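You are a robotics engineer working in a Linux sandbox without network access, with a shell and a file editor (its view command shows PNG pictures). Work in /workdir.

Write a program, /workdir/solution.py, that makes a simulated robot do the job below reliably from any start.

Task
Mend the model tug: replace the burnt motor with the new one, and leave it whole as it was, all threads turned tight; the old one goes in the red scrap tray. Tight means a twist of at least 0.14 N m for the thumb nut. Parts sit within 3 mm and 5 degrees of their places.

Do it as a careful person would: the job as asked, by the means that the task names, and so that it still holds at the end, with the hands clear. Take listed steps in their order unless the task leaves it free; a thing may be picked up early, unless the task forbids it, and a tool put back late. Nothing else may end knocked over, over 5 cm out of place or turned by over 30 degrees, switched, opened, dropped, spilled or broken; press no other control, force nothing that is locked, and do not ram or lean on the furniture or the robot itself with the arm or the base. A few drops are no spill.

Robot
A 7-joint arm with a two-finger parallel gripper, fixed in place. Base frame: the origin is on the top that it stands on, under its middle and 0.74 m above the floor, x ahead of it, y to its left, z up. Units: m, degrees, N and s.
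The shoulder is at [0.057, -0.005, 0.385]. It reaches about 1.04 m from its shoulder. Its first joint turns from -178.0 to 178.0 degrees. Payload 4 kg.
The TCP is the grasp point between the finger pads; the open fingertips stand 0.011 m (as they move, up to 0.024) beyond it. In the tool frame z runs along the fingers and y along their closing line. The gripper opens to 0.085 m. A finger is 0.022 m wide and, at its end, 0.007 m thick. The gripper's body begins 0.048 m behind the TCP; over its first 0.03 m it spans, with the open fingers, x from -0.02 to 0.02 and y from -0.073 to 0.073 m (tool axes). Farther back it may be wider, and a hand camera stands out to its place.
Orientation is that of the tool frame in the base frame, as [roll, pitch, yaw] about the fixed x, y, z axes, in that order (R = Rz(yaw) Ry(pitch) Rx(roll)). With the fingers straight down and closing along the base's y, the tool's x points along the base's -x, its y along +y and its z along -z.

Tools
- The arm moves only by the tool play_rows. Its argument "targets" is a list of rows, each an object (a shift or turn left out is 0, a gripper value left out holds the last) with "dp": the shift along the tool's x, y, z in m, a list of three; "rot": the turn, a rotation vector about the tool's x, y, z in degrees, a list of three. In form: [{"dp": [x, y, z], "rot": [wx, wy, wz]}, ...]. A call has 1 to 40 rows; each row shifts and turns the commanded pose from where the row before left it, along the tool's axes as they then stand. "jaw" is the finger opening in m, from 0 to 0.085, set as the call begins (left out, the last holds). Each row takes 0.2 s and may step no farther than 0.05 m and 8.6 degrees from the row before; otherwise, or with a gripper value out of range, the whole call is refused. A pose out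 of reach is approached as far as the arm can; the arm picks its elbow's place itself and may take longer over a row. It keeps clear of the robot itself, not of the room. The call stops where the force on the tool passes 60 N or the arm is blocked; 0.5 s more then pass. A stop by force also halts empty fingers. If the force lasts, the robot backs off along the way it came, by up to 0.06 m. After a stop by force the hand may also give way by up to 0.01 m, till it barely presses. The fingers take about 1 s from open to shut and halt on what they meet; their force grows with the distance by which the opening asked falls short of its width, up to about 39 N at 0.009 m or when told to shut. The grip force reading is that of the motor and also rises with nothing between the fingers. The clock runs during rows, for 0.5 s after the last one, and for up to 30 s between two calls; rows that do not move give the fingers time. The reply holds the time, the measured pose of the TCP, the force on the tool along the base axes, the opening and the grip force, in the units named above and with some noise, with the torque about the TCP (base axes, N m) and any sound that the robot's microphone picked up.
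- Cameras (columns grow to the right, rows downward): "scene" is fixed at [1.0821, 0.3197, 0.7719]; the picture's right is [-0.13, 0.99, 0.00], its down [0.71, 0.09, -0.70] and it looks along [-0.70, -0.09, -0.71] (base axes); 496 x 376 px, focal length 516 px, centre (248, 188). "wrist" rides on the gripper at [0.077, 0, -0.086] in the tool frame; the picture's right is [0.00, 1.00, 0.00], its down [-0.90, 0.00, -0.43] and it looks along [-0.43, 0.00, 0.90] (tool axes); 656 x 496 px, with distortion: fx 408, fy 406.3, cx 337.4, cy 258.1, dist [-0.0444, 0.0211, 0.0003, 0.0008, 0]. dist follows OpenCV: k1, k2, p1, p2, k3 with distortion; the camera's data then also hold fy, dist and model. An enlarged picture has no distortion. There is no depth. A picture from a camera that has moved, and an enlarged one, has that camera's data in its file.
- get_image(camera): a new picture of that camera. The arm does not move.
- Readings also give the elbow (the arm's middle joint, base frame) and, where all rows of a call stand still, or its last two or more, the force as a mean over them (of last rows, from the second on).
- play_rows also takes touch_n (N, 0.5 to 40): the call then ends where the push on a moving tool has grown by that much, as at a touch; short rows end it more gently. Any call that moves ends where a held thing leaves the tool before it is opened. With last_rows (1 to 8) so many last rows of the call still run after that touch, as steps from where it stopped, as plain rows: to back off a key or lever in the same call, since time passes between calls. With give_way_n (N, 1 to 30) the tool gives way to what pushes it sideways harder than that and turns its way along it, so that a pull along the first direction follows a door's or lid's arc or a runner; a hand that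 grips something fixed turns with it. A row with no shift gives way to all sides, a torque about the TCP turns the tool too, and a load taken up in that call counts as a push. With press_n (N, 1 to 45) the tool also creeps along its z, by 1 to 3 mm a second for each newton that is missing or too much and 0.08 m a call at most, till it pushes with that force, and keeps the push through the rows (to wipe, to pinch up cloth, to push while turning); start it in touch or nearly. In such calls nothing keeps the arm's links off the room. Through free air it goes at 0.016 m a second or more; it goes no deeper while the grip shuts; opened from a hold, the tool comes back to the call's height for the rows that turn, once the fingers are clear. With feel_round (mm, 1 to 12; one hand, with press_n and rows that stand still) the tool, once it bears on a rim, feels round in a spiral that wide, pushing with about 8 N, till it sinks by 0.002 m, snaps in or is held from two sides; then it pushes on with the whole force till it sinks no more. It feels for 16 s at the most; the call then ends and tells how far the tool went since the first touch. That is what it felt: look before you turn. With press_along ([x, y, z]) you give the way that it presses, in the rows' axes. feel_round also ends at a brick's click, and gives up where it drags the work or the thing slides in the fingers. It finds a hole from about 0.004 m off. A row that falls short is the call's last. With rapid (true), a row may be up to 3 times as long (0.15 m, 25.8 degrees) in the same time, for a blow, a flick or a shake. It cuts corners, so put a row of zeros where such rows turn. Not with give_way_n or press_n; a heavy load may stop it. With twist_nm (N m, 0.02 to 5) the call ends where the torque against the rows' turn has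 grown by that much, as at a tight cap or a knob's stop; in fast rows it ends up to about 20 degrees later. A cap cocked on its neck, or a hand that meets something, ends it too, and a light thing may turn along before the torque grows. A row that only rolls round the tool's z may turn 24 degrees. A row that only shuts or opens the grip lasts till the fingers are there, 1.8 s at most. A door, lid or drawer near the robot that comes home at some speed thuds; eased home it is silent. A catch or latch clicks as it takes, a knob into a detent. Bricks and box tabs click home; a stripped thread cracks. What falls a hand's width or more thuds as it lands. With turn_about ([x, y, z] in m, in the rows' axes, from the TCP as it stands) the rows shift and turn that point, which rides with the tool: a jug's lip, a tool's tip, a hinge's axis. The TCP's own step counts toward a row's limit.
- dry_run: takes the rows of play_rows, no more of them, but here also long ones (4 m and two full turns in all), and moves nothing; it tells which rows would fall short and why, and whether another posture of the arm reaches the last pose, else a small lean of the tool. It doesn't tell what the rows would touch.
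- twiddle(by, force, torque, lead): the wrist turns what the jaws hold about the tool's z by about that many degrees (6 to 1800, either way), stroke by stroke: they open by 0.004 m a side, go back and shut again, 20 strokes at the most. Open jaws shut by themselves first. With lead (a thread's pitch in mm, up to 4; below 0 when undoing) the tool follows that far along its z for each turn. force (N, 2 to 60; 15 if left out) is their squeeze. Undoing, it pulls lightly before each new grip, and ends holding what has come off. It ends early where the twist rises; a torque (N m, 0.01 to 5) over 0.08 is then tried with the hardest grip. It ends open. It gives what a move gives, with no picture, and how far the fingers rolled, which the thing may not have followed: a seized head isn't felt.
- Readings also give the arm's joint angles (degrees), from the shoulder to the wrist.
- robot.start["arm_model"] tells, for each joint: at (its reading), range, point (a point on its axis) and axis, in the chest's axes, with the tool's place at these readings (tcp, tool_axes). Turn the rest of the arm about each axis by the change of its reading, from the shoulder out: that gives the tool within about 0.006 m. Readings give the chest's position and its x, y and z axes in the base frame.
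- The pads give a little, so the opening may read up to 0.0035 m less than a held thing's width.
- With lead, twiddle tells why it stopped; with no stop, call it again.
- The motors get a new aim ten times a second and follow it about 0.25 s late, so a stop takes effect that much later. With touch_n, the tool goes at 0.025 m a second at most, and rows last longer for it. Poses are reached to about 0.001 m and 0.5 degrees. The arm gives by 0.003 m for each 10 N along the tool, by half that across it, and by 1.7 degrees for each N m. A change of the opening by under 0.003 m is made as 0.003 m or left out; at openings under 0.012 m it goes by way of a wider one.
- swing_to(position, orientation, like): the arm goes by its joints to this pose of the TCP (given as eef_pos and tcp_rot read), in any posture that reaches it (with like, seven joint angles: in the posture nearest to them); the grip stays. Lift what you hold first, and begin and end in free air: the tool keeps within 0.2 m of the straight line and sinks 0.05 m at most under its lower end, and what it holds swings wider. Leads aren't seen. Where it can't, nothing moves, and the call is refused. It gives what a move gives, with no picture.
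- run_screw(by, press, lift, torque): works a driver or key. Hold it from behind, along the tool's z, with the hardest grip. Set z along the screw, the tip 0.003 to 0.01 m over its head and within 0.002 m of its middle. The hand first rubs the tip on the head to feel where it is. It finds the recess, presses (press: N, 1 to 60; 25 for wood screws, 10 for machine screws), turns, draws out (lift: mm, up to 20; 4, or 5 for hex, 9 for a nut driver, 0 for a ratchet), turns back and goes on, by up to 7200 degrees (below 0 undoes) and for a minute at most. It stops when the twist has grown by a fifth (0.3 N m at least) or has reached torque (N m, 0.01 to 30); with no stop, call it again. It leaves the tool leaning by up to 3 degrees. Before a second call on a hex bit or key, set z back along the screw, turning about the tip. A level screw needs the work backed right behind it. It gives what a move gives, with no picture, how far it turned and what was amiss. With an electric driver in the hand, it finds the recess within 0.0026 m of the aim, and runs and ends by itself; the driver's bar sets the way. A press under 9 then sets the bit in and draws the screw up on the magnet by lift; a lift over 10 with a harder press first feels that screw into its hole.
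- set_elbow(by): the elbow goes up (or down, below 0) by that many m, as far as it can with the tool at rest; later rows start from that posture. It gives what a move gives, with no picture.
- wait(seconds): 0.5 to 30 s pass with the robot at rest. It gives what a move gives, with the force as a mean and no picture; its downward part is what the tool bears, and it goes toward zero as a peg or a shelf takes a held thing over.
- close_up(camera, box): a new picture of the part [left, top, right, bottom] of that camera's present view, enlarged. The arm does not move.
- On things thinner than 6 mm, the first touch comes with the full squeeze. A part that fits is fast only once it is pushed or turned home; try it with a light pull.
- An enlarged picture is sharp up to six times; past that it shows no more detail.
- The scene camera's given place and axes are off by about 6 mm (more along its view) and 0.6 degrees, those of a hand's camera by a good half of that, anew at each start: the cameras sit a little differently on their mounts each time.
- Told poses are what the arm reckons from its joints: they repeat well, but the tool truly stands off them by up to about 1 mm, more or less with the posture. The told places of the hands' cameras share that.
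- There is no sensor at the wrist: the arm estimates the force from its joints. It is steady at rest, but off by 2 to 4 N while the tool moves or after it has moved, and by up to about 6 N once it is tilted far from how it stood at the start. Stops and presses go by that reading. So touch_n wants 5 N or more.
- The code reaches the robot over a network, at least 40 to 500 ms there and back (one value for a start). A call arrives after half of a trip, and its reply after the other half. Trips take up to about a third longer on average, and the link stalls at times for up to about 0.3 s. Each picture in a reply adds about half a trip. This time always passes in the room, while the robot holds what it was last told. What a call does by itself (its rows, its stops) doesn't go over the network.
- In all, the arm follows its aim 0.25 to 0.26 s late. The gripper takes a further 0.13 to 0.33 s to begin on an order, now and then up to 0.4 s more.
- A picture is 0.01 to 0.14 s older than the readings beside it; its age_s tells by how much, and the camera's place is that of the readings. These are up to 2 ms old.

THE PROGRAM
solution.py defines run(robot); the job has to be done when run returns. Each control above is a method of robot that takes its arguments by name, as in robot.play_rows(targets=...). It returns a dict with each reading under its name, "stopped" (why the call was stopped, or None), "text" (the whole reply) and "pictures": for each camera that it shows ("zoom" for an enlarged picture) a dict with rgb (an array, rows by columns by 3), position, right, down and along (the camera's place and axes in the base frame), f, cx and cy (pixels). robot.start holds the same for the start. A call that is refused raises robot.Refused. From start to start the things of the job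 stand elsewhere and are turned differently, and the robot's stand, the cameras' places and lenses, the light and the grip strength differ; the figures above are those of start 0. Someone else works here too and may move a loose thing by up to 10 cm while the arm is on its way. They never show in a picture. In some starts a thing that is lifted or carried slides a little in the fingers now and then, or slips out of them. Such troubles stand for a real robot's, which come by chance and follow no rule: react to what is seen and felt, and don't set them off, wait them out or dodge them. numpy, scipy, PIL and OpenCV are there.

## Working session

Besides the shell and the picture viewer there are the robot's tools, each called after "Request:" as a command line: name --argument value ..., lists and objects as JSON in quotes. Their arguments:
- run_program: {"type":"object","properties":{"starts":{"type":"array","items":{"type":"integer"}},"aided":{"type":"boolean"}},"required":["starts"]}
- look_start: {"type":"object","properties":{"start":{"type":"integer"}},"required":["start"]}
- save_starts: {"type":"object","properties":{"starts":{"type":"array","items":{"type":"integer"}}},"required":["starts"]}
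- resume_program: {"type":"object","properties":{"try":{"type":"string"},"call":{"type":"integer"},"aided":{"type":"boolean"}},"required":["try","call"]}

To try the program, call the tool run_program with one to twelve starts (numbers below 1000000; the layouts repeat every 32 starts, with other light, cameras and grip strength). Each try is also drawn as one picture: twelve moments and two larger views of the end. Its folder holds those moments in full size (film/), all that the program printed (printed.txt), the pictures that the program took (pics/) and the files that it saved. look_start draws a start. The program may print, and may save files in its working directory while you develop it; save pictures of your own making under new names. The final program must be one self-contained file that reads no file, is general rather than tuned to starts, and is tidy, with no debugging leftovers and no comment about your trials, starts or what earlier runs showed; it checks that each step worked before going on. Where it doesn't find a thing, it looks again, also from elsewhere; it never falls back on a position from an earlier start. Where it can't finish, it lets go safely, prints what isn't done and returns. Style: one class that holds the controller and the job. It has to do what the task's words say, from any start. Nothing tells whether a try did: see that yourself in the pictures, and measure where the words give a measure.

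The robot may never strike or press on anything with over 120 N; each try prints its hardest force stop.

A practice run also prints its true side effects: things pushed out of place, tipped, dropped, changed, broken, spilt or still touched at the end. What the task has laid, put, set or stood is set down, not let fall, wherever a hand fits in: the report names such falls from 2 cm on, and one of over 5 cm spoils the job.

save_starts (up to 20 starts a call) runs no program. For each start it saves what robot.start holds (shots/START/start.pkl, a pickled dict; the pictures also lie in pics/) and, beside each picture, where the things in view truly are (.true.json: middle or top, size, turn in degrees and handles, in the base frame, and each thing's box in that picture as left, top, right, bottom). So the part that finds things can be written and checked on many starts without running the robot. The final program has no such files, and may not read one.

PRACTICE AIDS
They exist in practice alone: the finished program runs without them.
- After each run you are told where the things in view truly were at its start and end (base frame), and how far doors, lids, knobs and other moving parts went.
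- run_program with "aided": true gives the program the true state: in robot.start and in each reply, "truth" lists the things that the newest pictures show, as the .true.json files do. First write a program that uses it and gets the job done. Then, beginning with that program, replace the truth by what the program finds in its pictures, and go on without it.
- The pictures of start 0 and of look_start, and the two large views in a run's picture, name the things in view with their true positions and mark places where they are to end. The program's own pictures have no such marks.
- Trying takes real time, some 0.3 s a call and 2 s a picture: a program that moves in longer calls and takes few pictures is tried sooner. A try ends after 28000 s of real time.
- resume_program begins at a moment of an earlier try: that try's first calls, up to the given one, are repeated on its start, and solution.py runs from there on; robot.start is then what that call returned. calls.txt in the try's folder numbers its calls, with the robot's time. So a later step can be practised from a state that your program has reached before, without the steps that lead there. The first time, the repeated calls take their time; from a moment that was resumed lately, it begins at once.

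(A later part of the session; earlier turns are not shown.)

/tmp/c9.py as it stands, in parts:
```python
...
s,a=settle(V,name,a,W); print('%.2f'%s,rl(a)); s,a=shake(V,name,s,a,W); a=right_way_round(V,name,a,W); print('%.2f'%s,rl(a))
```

```bash
cd /workdir && cat tools/build.sh tools/mont.py tools/show.py tools/grid.py; cat dev/debug.py; cat dev/t_replay.py; cat dev/lib.py
```

```text
#!/bin/sh
# build.sh [dev [scenario.py]]
cd /workdir && cat src/[a-f]_*.py > solution.py
if [ "$1" = dev ]; then cat dev/debug.py $2 >> solution.py; fi
python -m py_compile solution.py && rm -rf __pycache__
import pickle, numpy as np, cv2, json
for b in range(2):
    ims=[]
    for s in range(b*16,b*16+16):
        d=pickle.load(open(f'shots/{s}/start.pkl','rb'))
        im=d['pictures']['scene']['rgb'][...,::-1].copy()
        im=cv2.resize(im,(496,376))
        cv2.putText(im,str(s),(5,25),0,0.9,(0,0,255),2)
        ims.append(im)
    cv2.imwrite(f'view/m{b}.png',np.vstack([np.hstack(ims[i*4:i*4+4]) for i in range(4)]))
for s in range(32):
    d=pickle.load(open(f'shots/{s}/start.pkl','rb'))
    t=json.load(open(f'shots/{s}/pics/000_scene.true.json'))['things']
    T={x['name']:x for x in t}
    h=T['tug hull']; c=np.array(h['centre']); a=np.radians(h['yaw']); R=np.array([[np.cos(a),-np.sin(a),0],[np.sin(a),np.cos(a),0],[0,0,1]])
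    print(s,'hull',h['centre'],h['yaw'],h['size'],'eef',d['eef_pos'],d['tcp_rot'], 'chest', d['chest position'],'cam',d['pictures']['scene']['position'], d['pictures']['scene']['f'], d['pictures']['scene']['rgb'].shape)
    for x in t:
        if x['name']=='tug hull': continue
        p=np.array(x.get('centre',x.get('top')))
        q=R.T@(p-c); q[2]=p[2]
        print('     ',x['name'],q.round(3),x['size'],round((x['yaw']-h['yaw']+180)%360-180))
import sys; sys.path.insert(0,'/workdir/dev')
from geo import *
# show.py ncols scale run:idx run:idx ...
n=int(sys.argv[1]); sc=float(sys.argv[2]); o=[]; C={}
for a in sys.argv[3:]:
    run,idx=a.split(':')
    if run not in C: C[run]=log(run)
    for i in idx.split(','):
        l=C[run][int(i)]; im=np.ascontiguousarray(l['pic']['rgb'][...,::-1]); c=np.zeros((496,656,3),np.uint8); c[:im.shape[0],:im.shape[1]]=im[:496,:656]
        c=cv2.resize(c,None,fx=sc,fy=sc,interpolation=cv2.INTER_CUBIC if sc>1 else cv2.INTER_AREA)
        cv2.putText(c,f"{run[4:]}:{i} {l['tag']}",(3,14),0,0.5,(255,0,255),1); o.append(c)
while len(o)%n: o.append(np.zeros_like(o[0]))
cv2.imwrite('/workdir/view/a.png',np.vstack([np.hstack(o[i:i+n]) for i in range(0,len(o),n)]))
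import sys, cv2, numpy as np
out=sys.argv[1]; n=int(sys.argv[2]); sc=float(sys.argv[3]); fs=sys.argv[4:]
ims=[cv2.imread(f) for f in fs]
h=max(i.shape[0] for i in ims); w=max(i.shape[1] for i in ims)
o=[]
for f,i in zip(fs,ims):
    c=np.zeros((h,w,3),np.uint8); c[:i.shape[0],:i.shape[1]]=i
    c=cv2.resize(c,None,fx=sc,fy=sc,interpolation=cv2.INTER_CUBIC if sc>1 else cv2.INTER_AREA)
    cv2.putText(c,f.split('/')[-1][:-4],(3,14),0,0.5,(255,0,255),1)
    o.append(c)
while len(o)%n: o.append(np.zeros_like(o[0]))
cv2.imwrite(out,np.vstack([np.hstack(o[i:i+n]) for i in range(0,len(o),n)]))


# ======== DEV ONLY ========
import pickle, time, traceback, warnings; warnings.filterwarnings("ignore", "Gimbal")
np.set_printoptions(precision=1, suppress=True, linewidth=200)
_F = open('detail.txt', 'w'); _LOG = []; _S = {}
def det(*a): print('%6.1f' % _S['m'].reply['t'], *a, file=_F, flush=True)
def _rel(at):
    m = _S['m']; b = np.eye(4) if m.board is None else m.board
    if at is None: return None
    d = inverse(b) @ at
    return '(%.1f %.1f %.1f|%.1f %.1f %.1f)' % (*d[:3, 3] * 1000, *Rotation.from_matrix(d[:3, :3]).as_euler('xyz', degrees=True))
def _fmt(x):
    if isinstance(x, np.ndarray) and x.shape == (4, 4): return _rel(x)
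    if isinstance(x, SimpleNamespace): return 'grip w%.0f c%.0f' % (x.width * 1000, getattr(x, 'cost', 0)) if hasattr(x, 'width') else '#%d' % x.n if hasattr(x, 'n') else '.'
    if isinstance(x, (float, np.floating)): return '%.4g' % x
    if isinstance(x, (tuple, list)): return '[' + ' '.join(str(_fmt(y)) for y in x[:4]) + ']'
    if isinstance(x, dict): return ''
    return x
_NAMES = {'tug deckhouse': ('deckhouse', (0, 0, -0.0045)), 'thumb nut': ('nut', (0, 0, 0)), 'blue motor clamp': ('clamp', (0, 0, 0)), 'new motor': ('new motor', (0.0055, 0, 0)), 'burnt motor': ('burnt motor', (0.0055, 0, 0)), 'tug hull': ('hull', (0, 0, -0.062))}
def _wrap(owner, name, extra=None):
    f = owner[name] if isinstance(owner, dict) else getattr(owner, name)
    def g(*a, **k):
        t = time.process_time(); b = a if isinstance(owner, dict) else a[1:]
        if name == 'track' and _S.get('in'): return f(*a, **k)
        _S['in'] = name == 'seek'
        try: r = f(*a, **k); _S['in'] = False
        except BaseException as e:
            det(name, *map(_fmt, b), '!!', repr(e)[:150]); raise
        t = time.process_time() - t
        det(name, *map(_fmt, b), '->', _fmt(sorted(r, key=lambda g: -g[0])[:3] if name == 'seek' else r), extra(_S['m']) if extra else '', 'cpu%.0f' % t if t > 1.5 else ''); return r
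    if isinstance(owner, dict): owner[name] = g
    else: setattr(owner, name, g)
_look = TugMender.look
def _look2(m, camera='wrist'):
    r = m.note(m.robot.get_image(camera=camera)); real = m.robot
    m.robot = SimpleNamespace(get_image=lambda camera: r)
    try: v = _look(m, camera)
    finally: m.robot = real
    p = dict(r['pictures'][camera]); p['rgb'] = cv2.imencode('.png', p['rgb'])[1]; v.n = len(_LOG)
    _LOG.append(dict(tag='%.0f' % m.reply['t'], pic=p, p=m.tool[:3, 3], R=m.tool[:3, :3], o=m.opening, truth=r.get('truth'), things=m.things(), mount=m.mount, board=m.board, held=m.held))
    return v
TugMender.look = _look2
_note = TugMender.note
def _note2(m, r):
    _S['m'] = m; _note(m, r)
    if r.get('sound'): det('SOUND', r['sound'])
    if r.get('stopped') and 'as much as was asked' not in r['stopped']: det('STOP', r['stopped'][:120])
    if 'out of reach, approached as far as the arm can' in r: det('SHORT', r['out of reach, approached as far as the arm can'])
    return r
TugMender.note = _note2
_play = TugMender.play
def _play2(m, rows, end, **o):
    j = m.reply['joint angles']
    try: return _play(m, rows, end, **o)
    except InterruptedError as e:
        if 'get there' in str(e): det('ASTRAY', _rel(m.tool), 'wanted', _rel(end), 'rows', len(rows), j, m.reply['joint angles'], m.reply['text'][:300].replace('\n', ' '))
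        raise
TugMender.play = _play2
_roll = TugMender.roll
def _roll2(m, angle, *a, **k):
    r = _roll(m, angle, *a, **k)
    if angle == 13: _S.setdefault('seq', []).append('%.1f:%.2f' % (m.opening * 1000, m.reply['moment'][2]))
    return r
TugMender.roll = _roll2
for n in ('track', 'track_held', 'seek', 'find_tug', 'calibrate'): _wrap(globals(), n)
for n in ('plan', 'pick', 'put', 'see_nut', 'unscrew', 'locate', 'bring', 'lift', 'take_up', 'drag', 'plan_drag', 'swing'): _wrap(TugMender, n)
_wrap(TugMender, 'lower', lambda m: str(m.reply['wrist_force']))
_wrap(TugMender, 'tighten', lambda m: ' '.join(_S.pop('seq', [])))
_wrap(TugMender, 'travel', lambda m: 'j3 %.0f j5 %.0f j6 %.0f j7 %.0f pred %.0f' % (*[m.reply['joint angles'][k] for k in (2,4,5,6)], last_joint(m.tool)))
_reach = TugMender.reaches
def _reach2(m, tools):
    r = _reach(m, tools)
    if not r: det('unreachable', _fmt(tools))
    return r
TugMender.reaches = _reach2
_K=np.linspace(0,1,14)[:,None]; _LQ=np.array([(x,.165+.193*t,.265*t) for x in np.linspace(-.25,.33,30) for t in np.linspace(0,1,16)])
def _gaps(m):
    s,e,w=carry(inverse(m.board),np.array([SHOULDER,m.reply['elbow'],SHOULDER+wrist(m.tool)])); X=np.r_[s+_K*(e-s),e+_K*(w-e)]
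    return 1000*np.array([np.hypot(np.maximum(.34-X[:,1],0),np.maximum(.745-X[:,2],0)).min()-.046,np.linalg.norm(X[:,None]-_LQ,axis=2).min()-.046,.565-X[:,1].max()-.046,e[2]])
def _note3(m,r):
    _note2(m,r)
    if m.bare.any(): _S['gaps']=np.minimum(_S.get('gaps',999),_gaps(m))
    return r
TugMender.note=_note3
_move=TugMender.move
def _move2(m,path,step=0.035,**o):
    if 'touch_n' in o or m.board is None: return _move(m,path,step,**o)
    e=forecast(m.robot.start['arm_model'],m.reply,in_steps(m.aim,path,step,8.0))[0][-1]; r=_move(m,path,step,**o)
    d=1000*np.linalg.norm(e-m.reply['elbow']); _S['miss']=max(_S.get('miss',0),d)
    if d>15: det('FORECAST off %.0f mm'%d,m.reply['joint angles'])
    return r
TugMender.move=_move2
_ARM={'at': [14.86, 28.29, -25.77, 75.7, 12.09, 78.69, 139.66], 'range': [[-175.0, 175.0], [-126.0, 126.0], [-175.0, 175.0], [2.0, 145.0], [-175.0, 175.0], [-117.0, 117.0], [-175.0, 175.0]], 'point': [[0.06, 0.0, -0.1283], [0.0614, -0.0052, 0.0], [0.1594, 0.0142, 0.1853], [0.2519, 0.0447, 0.3718], [0.404, 0.1818, 0.3323], [0.4831, 0.2492, 0.3115], [0.4829, 0.2494, 0.1441]], 'axis': [[0.0, 0.0, 1.0], [-0.2565, 0.9666, 0.0], [-0.4581, -0.1216, -0.8805], [-0.6009, 0.7723, 0.206], [-0.7478, -0.6343, 0.1961], [-0.6467, 0.7627, 0.0008], [0.0005, -0.0006, 1.0]], 'slides': [False, False, False, False, False, False, False], 'tcp': [0.4828, 0.2495, 0.002], 'tool_axes': [[-1.0, 0.0008, 0.0005], [0.0008, 1.0, 0.0006], [-0.0005, 0.0006, -1.0]]}
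def run(robot):
    robot.start.setdefault('arm_model',_ARM)
    m = TugMender(robot)
    try: (scenario(m) if 'scenario' in globals() else m.run())
    except Exception: traceback.print_exc(limit=-4)
    finally: pickle.dump(_LOG, open('log.pkl', 'wb')); print('t', m.reply['t'], 'pics', len(_LOG), 'gaps', _S.get('gaps'), 'forecast miss %.0f'%_S.get('miss',0))
"""t_replay.py srcdir names runs... : repeats the logged track calls; least and median score, old and new"""
import sys,glob,re; A=sys.argv[1:]; sys.argv=sys.argv[:1]
exec(open('/workdir/dev/base.py').read().replace('/workdir/src/','/workdir/%s/'%A[0]))
S={}
for run in A[2:]:
    L=geo.log(run)
    for line in open(f'/workdir/runs/{run}/detail.txt'):
        m=re.match(r'\s*[\d.]+ (track|track_held) #(\d+) ([a-z ]+) \((.*?)\)\s+-> \[([\d.]+) \((.*?)\)',line)
        if not m or m[3] not in A[1].split(',') or float(m[5])<0.45: continue
        v=logview(L[int(m[2])]); P=lambda t:(lambda x:v.board@pose(*np.multiply(x[:3],MM),*x[3:]))([float(k) for k in t.replace('|',' ').split()])
        if m[3] not in v.things: continue
        s,a=globals()[m[1]](v,m[3],P(m[4]),v.things); S.setdefault(m[1]+' '+m[3],[]).append((float(m[5]),s,1000*distance(a,P(m[6]))))
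        if s<0.55: print(run,m[2],m[3],m[5],'%.2f'%s)
for k,a in S.items(): a=np.array(a); print(k,len(a),'old',np.percentile(a[:,0],[0,50]),'new',np.percentile(a[:,1],[0,50]),'moved',np.percentile(a[:,2],[50,100]))
import numpy as np, cv2, time, json, os
from scipy.spatial.transform import Rotation as Rot
np.set_printoptions(precision=4, suppress=True, linewidth=160)
def down(yaw):
    "tool straight down; tool x toward heading yaw (deg)"
    return Rot.from_euler('xyz',[180,0,yaw],degrees=True).as_matrix()
class Dev:
    def __init__(s,robot):
        s.robot=robot; s.r=robot.start; s.truth={}
        s.note(robot.start)
        if 'eef_pos' not in robot.start: s.note(robot.wait(seconds=0.5))
    def note(s,r):
        if 'eef_pos' in r:
            s.r=r; s.p=np.array(r['eef_pos']); s.R=Rot.from_euler('xyz',r['tcp_rot'],degrees=True).as_matrix()
        if r.get('truth'):
            s.truth={}
            for t in r['truth']:
                n=t['name']
                while n in s.truth: n+="'"
                s.truth[n]=t
        return r
    def show(s,tag='',r=None):
        r=r or s.r
        extra={k:v for k,v in r.items() if k not in('text','pictures','truth','t','eef_pos','tcp_rot','wrist_force','moment','opening','grip_force','joint angles','elbow','chest position','chest axes','arm_model',"joints allow a turn about the tool's z of") and v is not None and not k.startswith('stopped ')}
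        if 'stopped' in extra: extra['stopped']=extra['stopped'][:70]
        print(tag,'t',r['t'],r['eef_pos'],r['tcp_rot'],'F',r['wrist_force'],'M',r['moment'],'o',r['opening'],r['grip_force'],extra or '')
    def rows(s,p,R,step=0.04,turn=8.0):
        d=np.asarray(p,float)-s.p; w=Rot.from_matrix(s.R.T@R).as_rotvec()
        n=int(max(1,np.ceil(np.linalg.norm(d)/step),np.ceil(np.degrees(np.linalg.norm(w))/turn)))
        out=[]
        for i in range(n):
            Ri=s.R@Rot.from_rotvec(w*i/n).as_matrix()
            out.append({'dp':(Ri.T@d/n).tolist(),'rot':np.degrees(w/n).tolist()})
        return out
    def move(s,p,R=None,step=0.04,turn=8.0,still=0,**kw):
        R=s.R if R is None else R
        rows=s.rows(p,R,step,turn)+[{}]*still
        while rows:
            r=s.note(s.robot.play_rows(targets=rows[:40],**kw)); rows=rows[40:]
            if r['stopped']: break
        return r
    def jaw(s,w,n=1):
        return s.note(s.robot.play_rows(targets=[{}]*n,jaw=w))
    def pic(s,cam='wrist'):
        return s.note(s.robot.get_image(camera=cam))['pictures'][cam]
    def zoom(s,box,cam='wrist'):
        return s.note(s.robot.close_up(camera=cam,box=[int(b) for b in box]))['pictures']['zoom']
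    def cam_at(s,eye,target,yaw):
        "tool pose that puts the wrist camera at eye looking at target"
        a=np.asarray(target,float)-eye; a/=np.linalg.norm(a)
        right=np.array([np.sin(np.radians(yaw)),-np.cos(np.radians(yaw)),0.]); right-=a*(right@a); right/=np.linalg.norm(right)
        dn=np.cross(a,right)
        C=np.array([[0,1,0],[-0.9026,0,-0.4306],[-0.4306,0,0.9026]]).T
        R=np.stack([right,dn,a],1)@C.T
        R=Rot.from_matrix(R).as_matrix()
        return eye-R@np.array([0.077,0,-0.086]),R
    def frame(s,x,y,yaw):
        s.o=np.array([x,y,0.]); s.yaw=yaw; s.T=Rot.from_euler('z',yaw,degrees=True).as_matrix()
    def W(s,x,y,z): return s.o+s.T@np.array([x,y,z])
    def L(s,p): return s.T.T@(np.array(p)-s.o)
    def go(s,x,y,z,a=0,tilt=0,fix=0,**kw):
        R=down(s.yaw+a)@Rot.from_euler('y',tilt,degrees=True).as_matrix()
        r=s.move(s.W(x,y,z),R,**kw)
        for i in range(fix): r=s.move(s.W(x,y,z),R)
        return r
    def home(s,z=0.33):
        j7=s.r['joint angles'][6]; y0=np.degrees(np.arctan2(s.R[1,0],s.R[0,0]))
        az0=np.degrees(np.arctan2(s.p[1],s.p[0])); az=np.degrees(np.arctan2(s.o[1],s.o[0]))
        want=-j7+(az-az0+180)%360-180
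        dy=s.yaw-y0; dy+=360*round((want-dy)/360)
        p0=s.p.copy(); p1=s.W(0,0,z)
        for k in (1/3,2/3,1): s.move(p0+(p1-p0)*k,down(y0+dy*k))
    def tr(s,*names):
        for n,t in s.truth.items():
            if not names or any(k in n for k in names):
                print('   ',n,s.L(t.get('centre',t.get('top'))),t['size'],'yaw',t['yaw']-s.yaw,'tilt',t.get('tilt'),t.get('foot_top_z'),{k:v for k,v in t.items() if k not in('name','centre','top','size','yaw','tilt','foot_top_z','box')} or '')
    def roll(s,deg,dz=0,per=24,**kw):
        n=int(np.ceil(abs(deg)/per))
        return s.note(s.robot.play_rows(targets=[{'dp':[0,0,dz/n],'rot':[0,0,deg/n]}]*n,**kw))
    def j7(s): return s.r['joint angles'][6]
    def a(s): return np.degrees(np.arctan2(s.R[1,0],s.R[0,0]))-s.yaw
```

```bash
cd /workdir; cat dev/base.py; awk '{printf "%s:%s:%s  ", $1,$2,$4; if (NR%8==0) print ""}' runs/067_start1040/calls.txt | sed -n 17,50p; ls runs/067_start1040/pics/*wrist.png | xargs -n1 basename | tr '\n' ' '; cat runs/067_start1040/pics/142_wrist.json
```

```text
import sys, pickle, time, json, glob; sys.path.insert(0,'/workdir/dev')
import geo
import os
for f in sorted(glob.glob('/workdir/'+os.environ.get('SRC','src')+'/[a-f]_*.py')): exec(compile(open(f).read(),f,'exec'))
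np.set_printoptions(precision=2, suppress=True, linewidth=170)
NAMES={'tug hull':('hull',(0,0,-0.062)),'tug deckhouse':('deckhouse',(0,0,-0.0045)),'tug wheelhouse':('wheelhouse',(0,0,-0.0025)),'yellow funnel':('funnel',(0,0,0)),'thumb nut':('fore nut',(0,0,0)),"thumb nut'":('aft nut',(0,0,0)),'blue motor clamp':('clamp',(0,0,0)),'new motor':('new motor',(0.0055,0,0)),'burnt motor':('burnt motor',(0.0055,0,0)),'red scrap tray':('tray',(0,0,-0.021))}
def truths(tr):
    if not tr: return {}
    if isinstance(tr,list):
        d={}
        for t in tr: d[t['name']+"'"*(t['name'] in d)]=t
        tr=d
    return {m:pose(*tr[n]['centre'],yaw=tr[n]['yaw'])@pose(*off) for n,(m,off) in NAMES.items() if n in tr and 'centre' in tr[n]}
def logview(l):
    v=mkview(l); v.at=v.told@l['mount']; v.things=l['things']; v.board=l['board']; v.held=l['held']; return v
def mkview(l):
    T=np.eye(4); T[:3,:3]=l['R']; T[:3,3]=l['p']; v=develop(l['pic'],T)
    v.screens=[(hand_shapes(round(l['o']*1000))[0],T,0.0015),(ROBOT_STAND,np.eye(4),0)]; v.tag=l['tag']; v.truth=truths(l['truth']); v.o=l['o']
    return v
def draw(v,items,sc=2):
    im=cv2.resize(v.rgb[...,::-1].astype(np.uint8),None,fx=sc,fy=sc,interpolation=cv2.INTER_CUBIC)
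    for form,at,others in items:
        i=seen_edges(v,form,at,others)
        for p in project(v,carry(at,form.rim[i])): cv2.circle(im,tuple(np.round(((p+0.5)*sc-0.5)*16).astype(int)),12,(255,0,255),-1,16,4)
    return im
def montage(ims,n):
    h=max(i.shape[0] for i in ims); w=max(i.shape[1] for i in ims); o=[np.pad(i,((0,h-i.shape[0]),(0,w-i.shape[1]),(0,0))) for i in ims]
    while len(o)%n: o.append(o[0]*0)
    cv2.imwrite('/workdir/view/a.png',np.vstack([np.hstack(o[i:i+n]) for i in range(0,len(o),n)]))
def err(a,b):
    d=inverse(b)@a; return np.r_[d[:3,3]*1000,Rotation.from_matrix(d[:3,:3]).as_rotvec(degrees=True)]
def setview(e):
    l=dict(e['l']); l['pic']=dict(l['pic'])
    if l['pic']['rgb'].ndim<3: l['pic']['rgb']=cv2.imdecode(l['pic']['rgb'],1)
    v=mkview(l); v.at=v.told@e['mount']; return v
129:269.2:play_rows  130:269.2:get_image  131:270.4:play_rows  132:271.2:play_rows  133:272.5:play_rows  134:273.3:play_rows  135:278.1:play_rows  136:279.4:play_rows  
137:280.1:play_rows  138:284.2:play_rows  139:284.3:get_image  140:285.5:play_rows  141:286.2:play_rows  142:287.6:play_rows  143:292.4:play_rows  144:293.5:play_rows  
145:298.3:play_rows  146:298.4:get_image  147:299.6:play_rows  148:300.4:play_rows  149:301.7:play_rows  150:306.5:play_rows  151:307.6:play_rows  152:312.5:play_rows  
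153:312.5:get_image  154:313.1:dry_run  155:314.8:play_rows  156:318.2:play_rows  157:318.2:get_image  158:321.5:dry_run  159:323.7:play_rows  160:324.8:play_rows  
161:324.9:get_image  162:325.0:dry_run  163:325.8:play_rows  164:330.4:play_rows  165:331.1:play_rows  166:331.2:get_image  167:342.9:play_rows  168:343.7:play_rows  
169:343.8:get_image  170:345.2:play_rows  171:347.3:play_rows  172:350.1:play_rows  173:350.1:get_image  174:350.7:dry_run  175:353.5:set_elbow  176:355.2:play_rows  
177:361.0:play_rows  178:361.1:get_image  179:364.3:dry_run  180:366.8:play_rows  181:368.0:play_rows  182:368.1:get_image  183:368.2:dry_run  184:369.0:play_rows  
185:372.7:play_rows  186:373.5:play_rows  187:373.6:get_image  188:383.8:dry_run  189:386.8:play_rows  190:387.6:play_rows  191:387.6:get_image  192:388.9:play_rows  
193:389.7:play_rows  194:390.4:play_rows  195:392.4:play_rows  196:393.2:play_rows  197:393.9:play_rows  198:394.7:play_rows  199:396.2:play_rows  200:396.3:get_image  
201:398.3:play_rows  202:400.9:play_rows  203:401.6:play_rows  204:402.9:play_rows  205:403.7:play_rows  206:403.7:get_image  207:405.0:play_rows  208:406.9:play_rows  
209:409.9:play_rows  210:409.9:get_image  211:411.1:play_rows  212:411.8:play_rows  213:413.2:play_rows  214:418.2:play_rows  215:419.3:play_rows  216:423.5:play_rows  
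217:423.6:get_image  218:424.8:play_rows  219:425.6:play_rows  220:426.9:play_rows  221:431.7:play_rows  222:432.9:play_rows  223:437.6:play_rows  224:437.6:get_image  
225:438.1:dry_run  226:439.7:play_rows  227:443.1:play_rows  228:443.1:get_image  229:446.3:dry_run  230:448.6:play_rows  231:449.8:play_rows  232:449.8:get_image  
233:450.0:dry_run  234:450.7:play_rows  235:455.3:play_rows  236:456.1:play_rows  237:456.1:get_image  238:468.2:play_rows  239:469.0:play_rows  240:469.0:get_image  
241:470.3:play_rows  242:472.3:play_rows  243:475.3:play_rows  244:475.3:get_image  245:476.6:play_rows  246:477.3:play_rows  247:478.7:play_rows  248:483.6:play_rows  
249:487.6:play_rows  250:487.7:dry_run  251:488.5:play_rows  252:490.8:play_rows  253:491.5:play_rows  254:493.1:play_rows  255:495.1:wait  256:495.3:dry_run  
257:496.8:play_rows  258:499.4:play_rows  259:499.4:get_image  260:502.7:get_image  261:503.0:get_image  262:516.9:dry_run  263:522.7:play_rows  264:523.6:play_rows  
265:523.7:get_image  266:526.7:dry_run  267:529.1:play_rows  268:530.2:play_rows  269:530.3:get_image  270:530.5:dry_run  271:531.5:play_rows  272:534.4:play_rows  
273:535.4:play_rows  274:535.5:get_image  275:547.0:dry_run  276:549.5:play_rows  277:550.3:play_rows  278:550.4:get_image  279:551.7:play_rows  280:552.4:play_rows  
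281:553.2:play_rows  282:555.1:play_rows  283:555.9:play_rows  284:556.7:play_rows  285:557.4:play_rows  286:559.0:play_rows  287:559.0:get_image  288:560.9:play_rows  
289:561.9:play_rows  290:566.1:play_rows  291:567.3:play_rows  292:567.3:get_image  293:568.3:play_rows  294:571.3:play_rows  295:572.5:play_rows  296:573.5:play_rows  
297:573.5:get_image  298:574.4:dry_run  299:575.3:play_rows  300:581.3:play_rows  301:582.1:play_rows  302:582.1:get_image  303:583.1:play_rows  304:583.9:play_rows  
305:584.6:play_rows  306:586.8:play_rows  307:587.5:play_rows  308:588.3:play_rows  309:589.0:play_rows  310:590.4:play_rows  311:590.4:get_image  312:592.4:play_rows  
313:593.2:play_rows  314:598.1:play_rows  315:598.9:play_rows  316:599.0:get_image  317:599.9:play_rows  318:602.4:play_rows  319:604.0:play_rows  320:605.1:play_rows  
321:605.2:get_image  322:608.1:play_rows  323:621.2:swing_to  324:621.5:dry_run  325:623.7:play_rows  326:625.7:play_rows  327:625.7:get_image  328:627.1:play_rows  
329:628.3:play_rows  330:628.4:get_image  331:629.6:play_rows  332:631.8:play_rows  333:634.5:play_rows  334:634.5:get_image  335:635.9:play_rows  336:637.2:play_rows  
337:638.0:play_rows  338:642.5:play_rows  339:643.8:play_rows  340:644.6:play_rows  341:648.5:play_rows  342:648.6:get_image  343:650.0:play_rows  344:650.7:play_rows  
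345:652.1:play_rows  346:656.7:play_rows  347:657.9:play_rows  348:662.3:play_rows  349:662.3:get_image  350:663.7:play_rows  351:664.5:play_rows  352:665.8:play_rows  
353:670.4:play_rows  354:672.0:play_rows  355:676.5:play_rows  356:676.6:get_image  357:678.0:play_rows  358:678.7:play_rows  359:680.1:play_rows  360:684.7:play_rows  
361:686.3:play_rows  362:690.9:play_rows  363:691.0:get_image  364:692.4:play_rows  365:693.7:play_rows  366:698.3:play_rows  367:699.5:play_rows  368:704.1:play_rows  
369:704.1:get_image  370:705.6:play_rows  371:706.3:play_rows  372:707.9:play_rows  373:712.5:play_rows  374:713.6:play_rows  375:718.2:play_rows  376:718.3:get_image  
377:719.7:play_rows  378:720.4:play_rows  379:721.8:play_rows  380:726.4:play_rows  381:727.7:play_rows  382:732.4:play_rows  383:732.4:get_image  384:733.8:play_rows  
385:734.5:play_rows  386:735.9:play_rows  387:740.6:play_rows  388:744.6:play_rows  389:744.7:dry_run  390:746.6:set_elbow  391:747.3:play_rows  392:750.3:play_rows  
393:751.1:play_rows  394:751.1:get_image  395:752.5:play_rows  396:755.1:play_rows  397:756.2:play_rows  398:757.5:play_rows  399:758.5:play_rows  400:758.5:get_image  
000_wrist.png 005_wrist.png 009_wrist.png 012_wrist.png 014_wrist.png 019_wrist.png 024_wrist.png 030_wrist.png 035_wrist.png 041_wrist.png 047_wrist.png 052_wrist.png 059_wrist.png 065_wrist.png 071_wrist.png 074_wrist.png 079_wrist.png 089_wrist.png 094_wrist.png 098_wrist.png 104_wrist.png 108_wrist.png 112_wrist.png 118_wrist.png 123_wrist.png 128_wrist.png 133_wrist.png 142_wrist.png 149_wrist.png 153_wrist.png 163_wrist.png 171_wrist.png 179_wrist.png 183_wrist.png 188_wrist.png 193_wrist.png 197_wrist.png 201_wrist.png 207_wrist.png 211_wrist.png 216_wrist.png 221_wrist.png 230_wrist.png 236_wrist.png 241_wrist.png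 248_wrist.png 256_wrist.png 260_wrist.png 265_wrist.png 270_wrist.png 273_wrist.png 278_wrist.png 293_wrist.png 294_wrist.png 296_wrist.png 300_wrist.png 305_wrist.png 310_wrist.png 314_wrist.png 324_wrist.png 329_wrist.png 334_wrist.png 339_wrist.png 349_wrist.png 354_wrist.png 359_wrist.png 366_wrist.png 369_wrist.png 373_wrist.png 381_wrist.png 389_wrist.png 396_wrist.png 403_wrist.png 410_wrist.png 417_wrist.png 425_wrist.png 436_wrist.png 442_wrist.png 446_wrist.png 453_wrist.png 462_wrist.png 466_wrist.png 471_wrist.png 477_wrist.png 483_wrist.png 489_wrist.png 494_wrist.png 499_wrist.png 505_wrist.png 510_wrist.png 516_wrist.png 523_wrist.png 527_wrist.png 531_wrist.png 535_wrist.png 540_wrist.png 545_wrist.png 554_wrist.png 558_wrist.png 561_wrist.png 568_wrist.png 572_wrist.png 579_wrist.png 583_wrist.png 589_wrist.png 596_wrist.png 598_wrist.png 602_wrist.png 611_wrist.png 620_wrist.png 630_wrist.png 639_wrist.png 646_wrist.png 659_wrist.png 668_wrist.png 672_wrist.png 677_wrist.png 684_wrist.png 687_wrist.png 691_wrist.png 700_wrist.png 710_wrist.png 719_wrist.png 728_wrist.png 736_wrist.png 746_wrist.png 756_wrist.png 760_wrist.png 787_wrist.png 791_wrist.png 823_wrist.png 836_wrist.png 840_wrist.png 855_wrist.png 864_wrist.png 869_wrist.png 873_wrist.png 882_wrist.png 887_wrist.png 891_wrist.png {"position": [0.6253, -0.1488, 0.217], "right": [-0.2521, -0.9678, -0.0039], "down": [-0.8728, 0.2255, 0.4328], "along": [-0.418, 0.1126, -0.9014], "f": 408.0, "cx": 337.4, "cy": 258.1, "fy": 406.3, "dist": [-0.0444, 0.0211, 0.0003, 0.0008, 0], "model": "radial", "age_s": 0.036}
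```

```bash
cd /workdir && cat > tools/callpics.py <<'E'
"""callpics.py run ncols scale call,call,... : the pictures of some get_image calls of an unlogged run"""
import sys,glob,cv2,numpy as np
run,n,sc=sys.argv[1],int(sys.argv[2]),float(sys.argv[3])
calls=[int(l.split()[0]) for l in open(f'/workdir/runs/{run}/calls.txt') if 'get_image' in l]
pics=[f for f in sorted(glob.glob(f'/workdir/runs/{run}/pics/*.png')) if '/000_' not in f]
print(len(calls),len(pics)); M=dict(zip(calls,pics)); o=[]
for c in sys.argv[4].split(','):
    im=cv2.resize(cv2.imread(M[int(c)]),None,fx=sc,fy=sc,interpolation=cv2.INTER_CUBIC if sc>1 else cv2.INTER_AREA); print(c,M[int(c)])
    cv2.putText(im,c,(3,14),0,0.5,(255,0,255),1); o.append(im)
while len(o)%n: o.append(o[0]*0)
cv2.imwrite('/workdir/view/a.png',np.vstack([np.hstack(o[i:i+n]) for i in range(0,len(o),n)]))
E
python tools/callpics.py 067_start1040 3 1 64,73,130,139,146,153,210,217,224
```

```text
140 140
64 /workdir/runs/067_start1040/pics/079_wrist.png
73 /workdir/runs/067_start1040/pics/089_wrist.png
130 /workdir/runs/067_start1040/pics/153_wrist.png
139 /workdir/runs/067_start1040/pics/163_wrist.png
146 /workdir/runs/067_start1040/pics/171_wrist.png
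153 /workdir/runs/067_start1040/pics/179_wrist.png
210 /workdir/runs/067_start1040/pics/241_wrist.png
217 /workdir/runs/067_start1040/pics/248_wrist.png
224 /workdir/runs/067_start1040/pics/256_wrist.png
```

View /workdir/view/a.png

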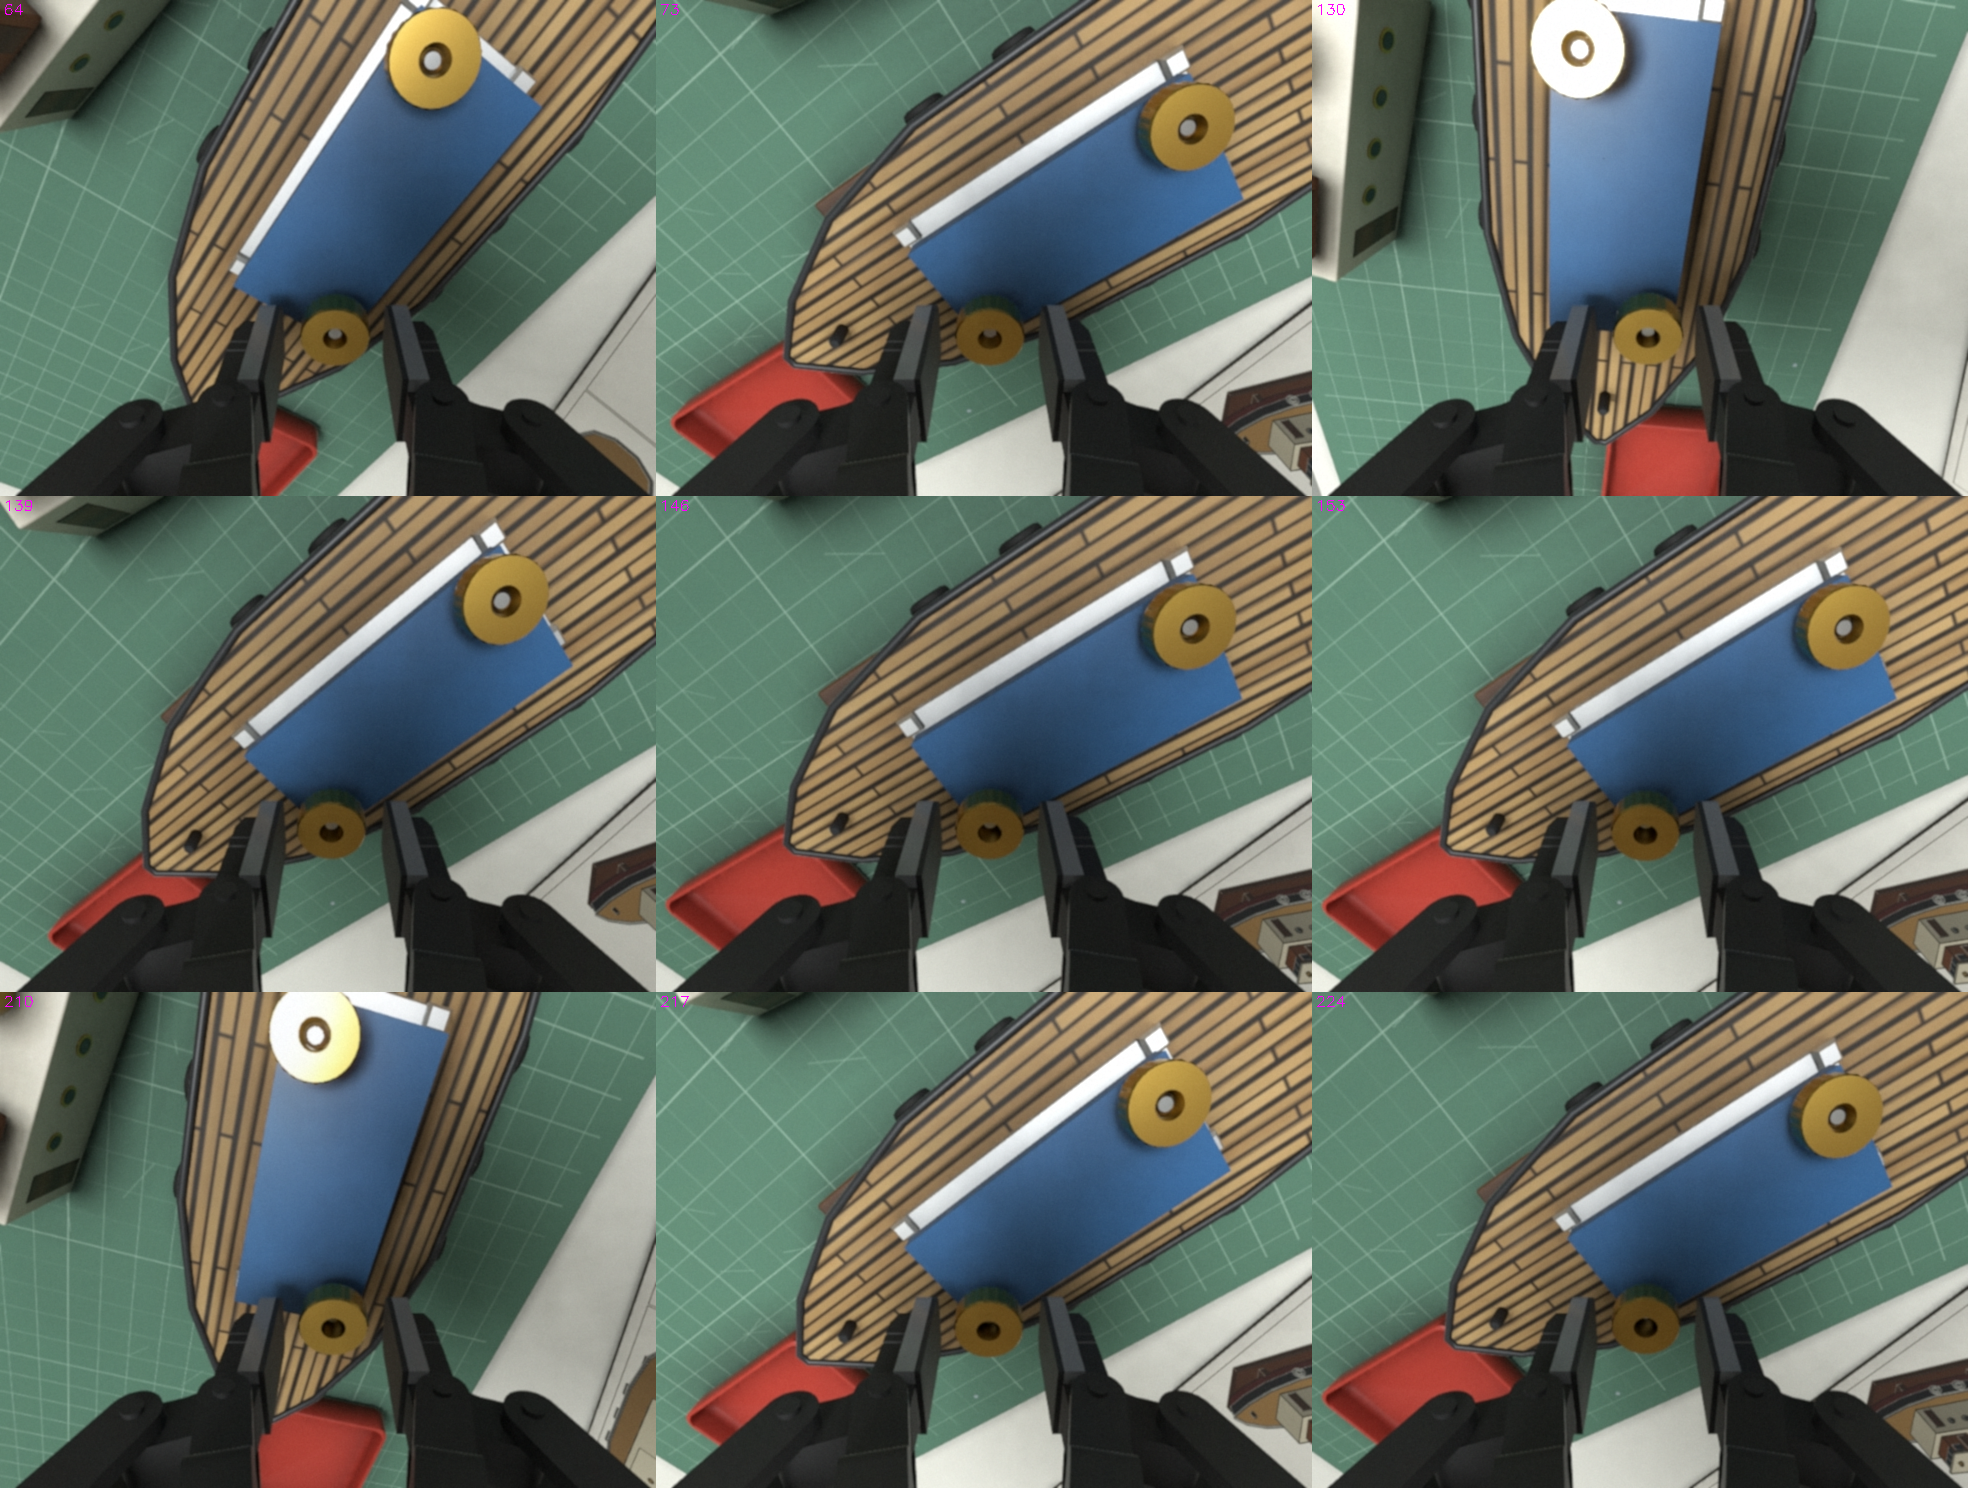

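```bash
cd /workdir && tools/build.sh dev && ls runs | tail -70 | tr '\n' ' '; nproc
```

```text
051_start1003 051_start1004 051_start1005 051_start1006 051_start1007 051_start1008 051_start1009 051_start1010 051_start1011 052_start1012 052_start1013 052_start1014 052_start1015 052_start1016 052_start1017 052_start1018 052_start1019 052_start1020 052_start1021 052_start1022 052_start1023 053_start1017 054_start1017 055_start1017 056_start1024 056_start1025 056_start1026 056_start1027 056_start1028 056_start1029 056_start1030 056_start1031 056_start1032 056_start1033 056_start1034 056_start1035 057_start1017 058_start1025 059_start1025 060_start1 061_start1 062_start2 063_start2 064_start1025 065_start14 065_start20 065_start25 065_start3 065_start30 065_start9 066_start11 066_start17 066_start2 066_start22 066_start27 066_start30 066_start31 066_start5 067_start1036 067_start1037 067_start1038 067_start1039 067_start1040 067_start1041 067_start1042 067_start1043 067_start1044 067_start1045 067_start1046 067_start1047 2
```

Request:
run_program --starts '[1040,1038]' --aided true

```text
start 1040: the program ran to its end; ended at 1377 s after 853 calls; force stops 0; side effects: none; picture: runs/068_start1040/film.png
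truly, at the start (base frame, m): new motor middle [0.305, -0.164, 0.02], turned -92.0 degrees; tug deckhouse middle [0.51, -0.143, 0.102], turned 0.0 degrees; tug wheelhouse middle [0.544, -0.143, 0.143], turned 0.0 degrees; yellow funnel middle [0.48, -0.143, 0.143], turned 0.0 degrees; tug tray top [0.745, -0.093, 0.014], turned 0.0 degrees; tug hull middle [0.51, -0.143, 0.062], turned 0.0 degrees; tug repair board middle [0.51, -0.173, 0.005], turned 0.0 degrees
truly, at the end (base frame, m): tug deckhouse middle [0.51, -0.142, 0.102], turned 1.0 degrees; tug wheelhouse middle [0.544, -0.141, 0.143], turned 2.0 degrees; yellow funnel middle [0.48, -0.143, 0.143], turned -144.0 degrees; burnt motor middle [0.742, -0.093, 0.024], turned 0.0 degrees; tug tray top [0.745, -0.093, 0.014], turned 0.0 degrees; tug hull middle [0.51, -0.141, 0.062], turned 1.0 degrees; tug repair board middle [0.51, -0.173, 0.005], turned 0.0 degrees; leaflet middle [0.525, 0.171, 0.133], turned 18.0 degrees; red scrap tray middle [0.745, -0.093, 0.021], turned 0.0 degrees
Trying again: the fore nut is not on its stud.
Trying again: the fore nut is not on its stud.
Trying again: the fore nut does not come up.
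Trying again: the fore nut is not on its stud.
Trying again: the aft nut slipped out of the fingers.
Trying again: the aft nut has moved.
Trying again: the deckhouse slipped out of the fingers.
Trying again: the arm did not get there.
Trying again: the arm did not get there.
Trying again: the arm did not get there.
Trying again: the arm did not get there.
Trying again: the arm did not get there.
Trying again: the arm did not get there.
The tug is mended.
t 1376.6 pics 137 gaps [ 75.5 176.4 217.2 340. ] forecast miss 32

start 1038: the program ran to its end; ended at 994 s after 575 calls; force stops 0; side effects: none; picture: runs/068_start1038/film.png
truly, at the start (base frame, m): new motor middle [0.49, 0.142, 0.02], turned -128.0 degrees; tug deckhouse middle [0.462, 0.26, 0.102], turned 45.0 degrees; tug wheelhouse middle [0.486, 0.284, 0.143], turned 45.0 degrees; yellow funnel middle [0.44, 0.238, 0.143], turned 45.0 degrees; tug tray top [0.592, 0.461, 0.014], turned 45.0 degrees; tug hull middle [0.462, 0.26, 0.062], turned 45.0 degrees; tug repair board middle [0.483, 0.238, 0.005], turned 45.0 degrees
truly, at the end (base frame, m): tug deckhouse middle [0.463, 0.26, 0.102], turned 45.0 degrees; tug wheelhouse middle [0.487, 0.284, 0.143], turned 45.0 degrees; yellow funnel middle [0.441, 0.239, 0.143], turned 45.0 degrees; burnt motor middle [0.591, 0.46, 0.024], turned 45.0 degrees; tug tray top [0.593, 0.462, 0.014], turned 45.0 degrees; tug hull middle [0.462, 0.26, 0.062], turned 45.0 degrees; tug repair board middle [0.483, 0.239, 0.005], turned 45.0 degrees; leaflet middle [0.272, 0.489, 0.133], turned 42.0 degrees; red scrap tray middle [0.593, 0.462, 0.021], turned 45.0 degrees
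The tug is mended.
t 993.5 pics 93 gaps [123.5 190.1 235.1 456.9] forecast miss 12
```

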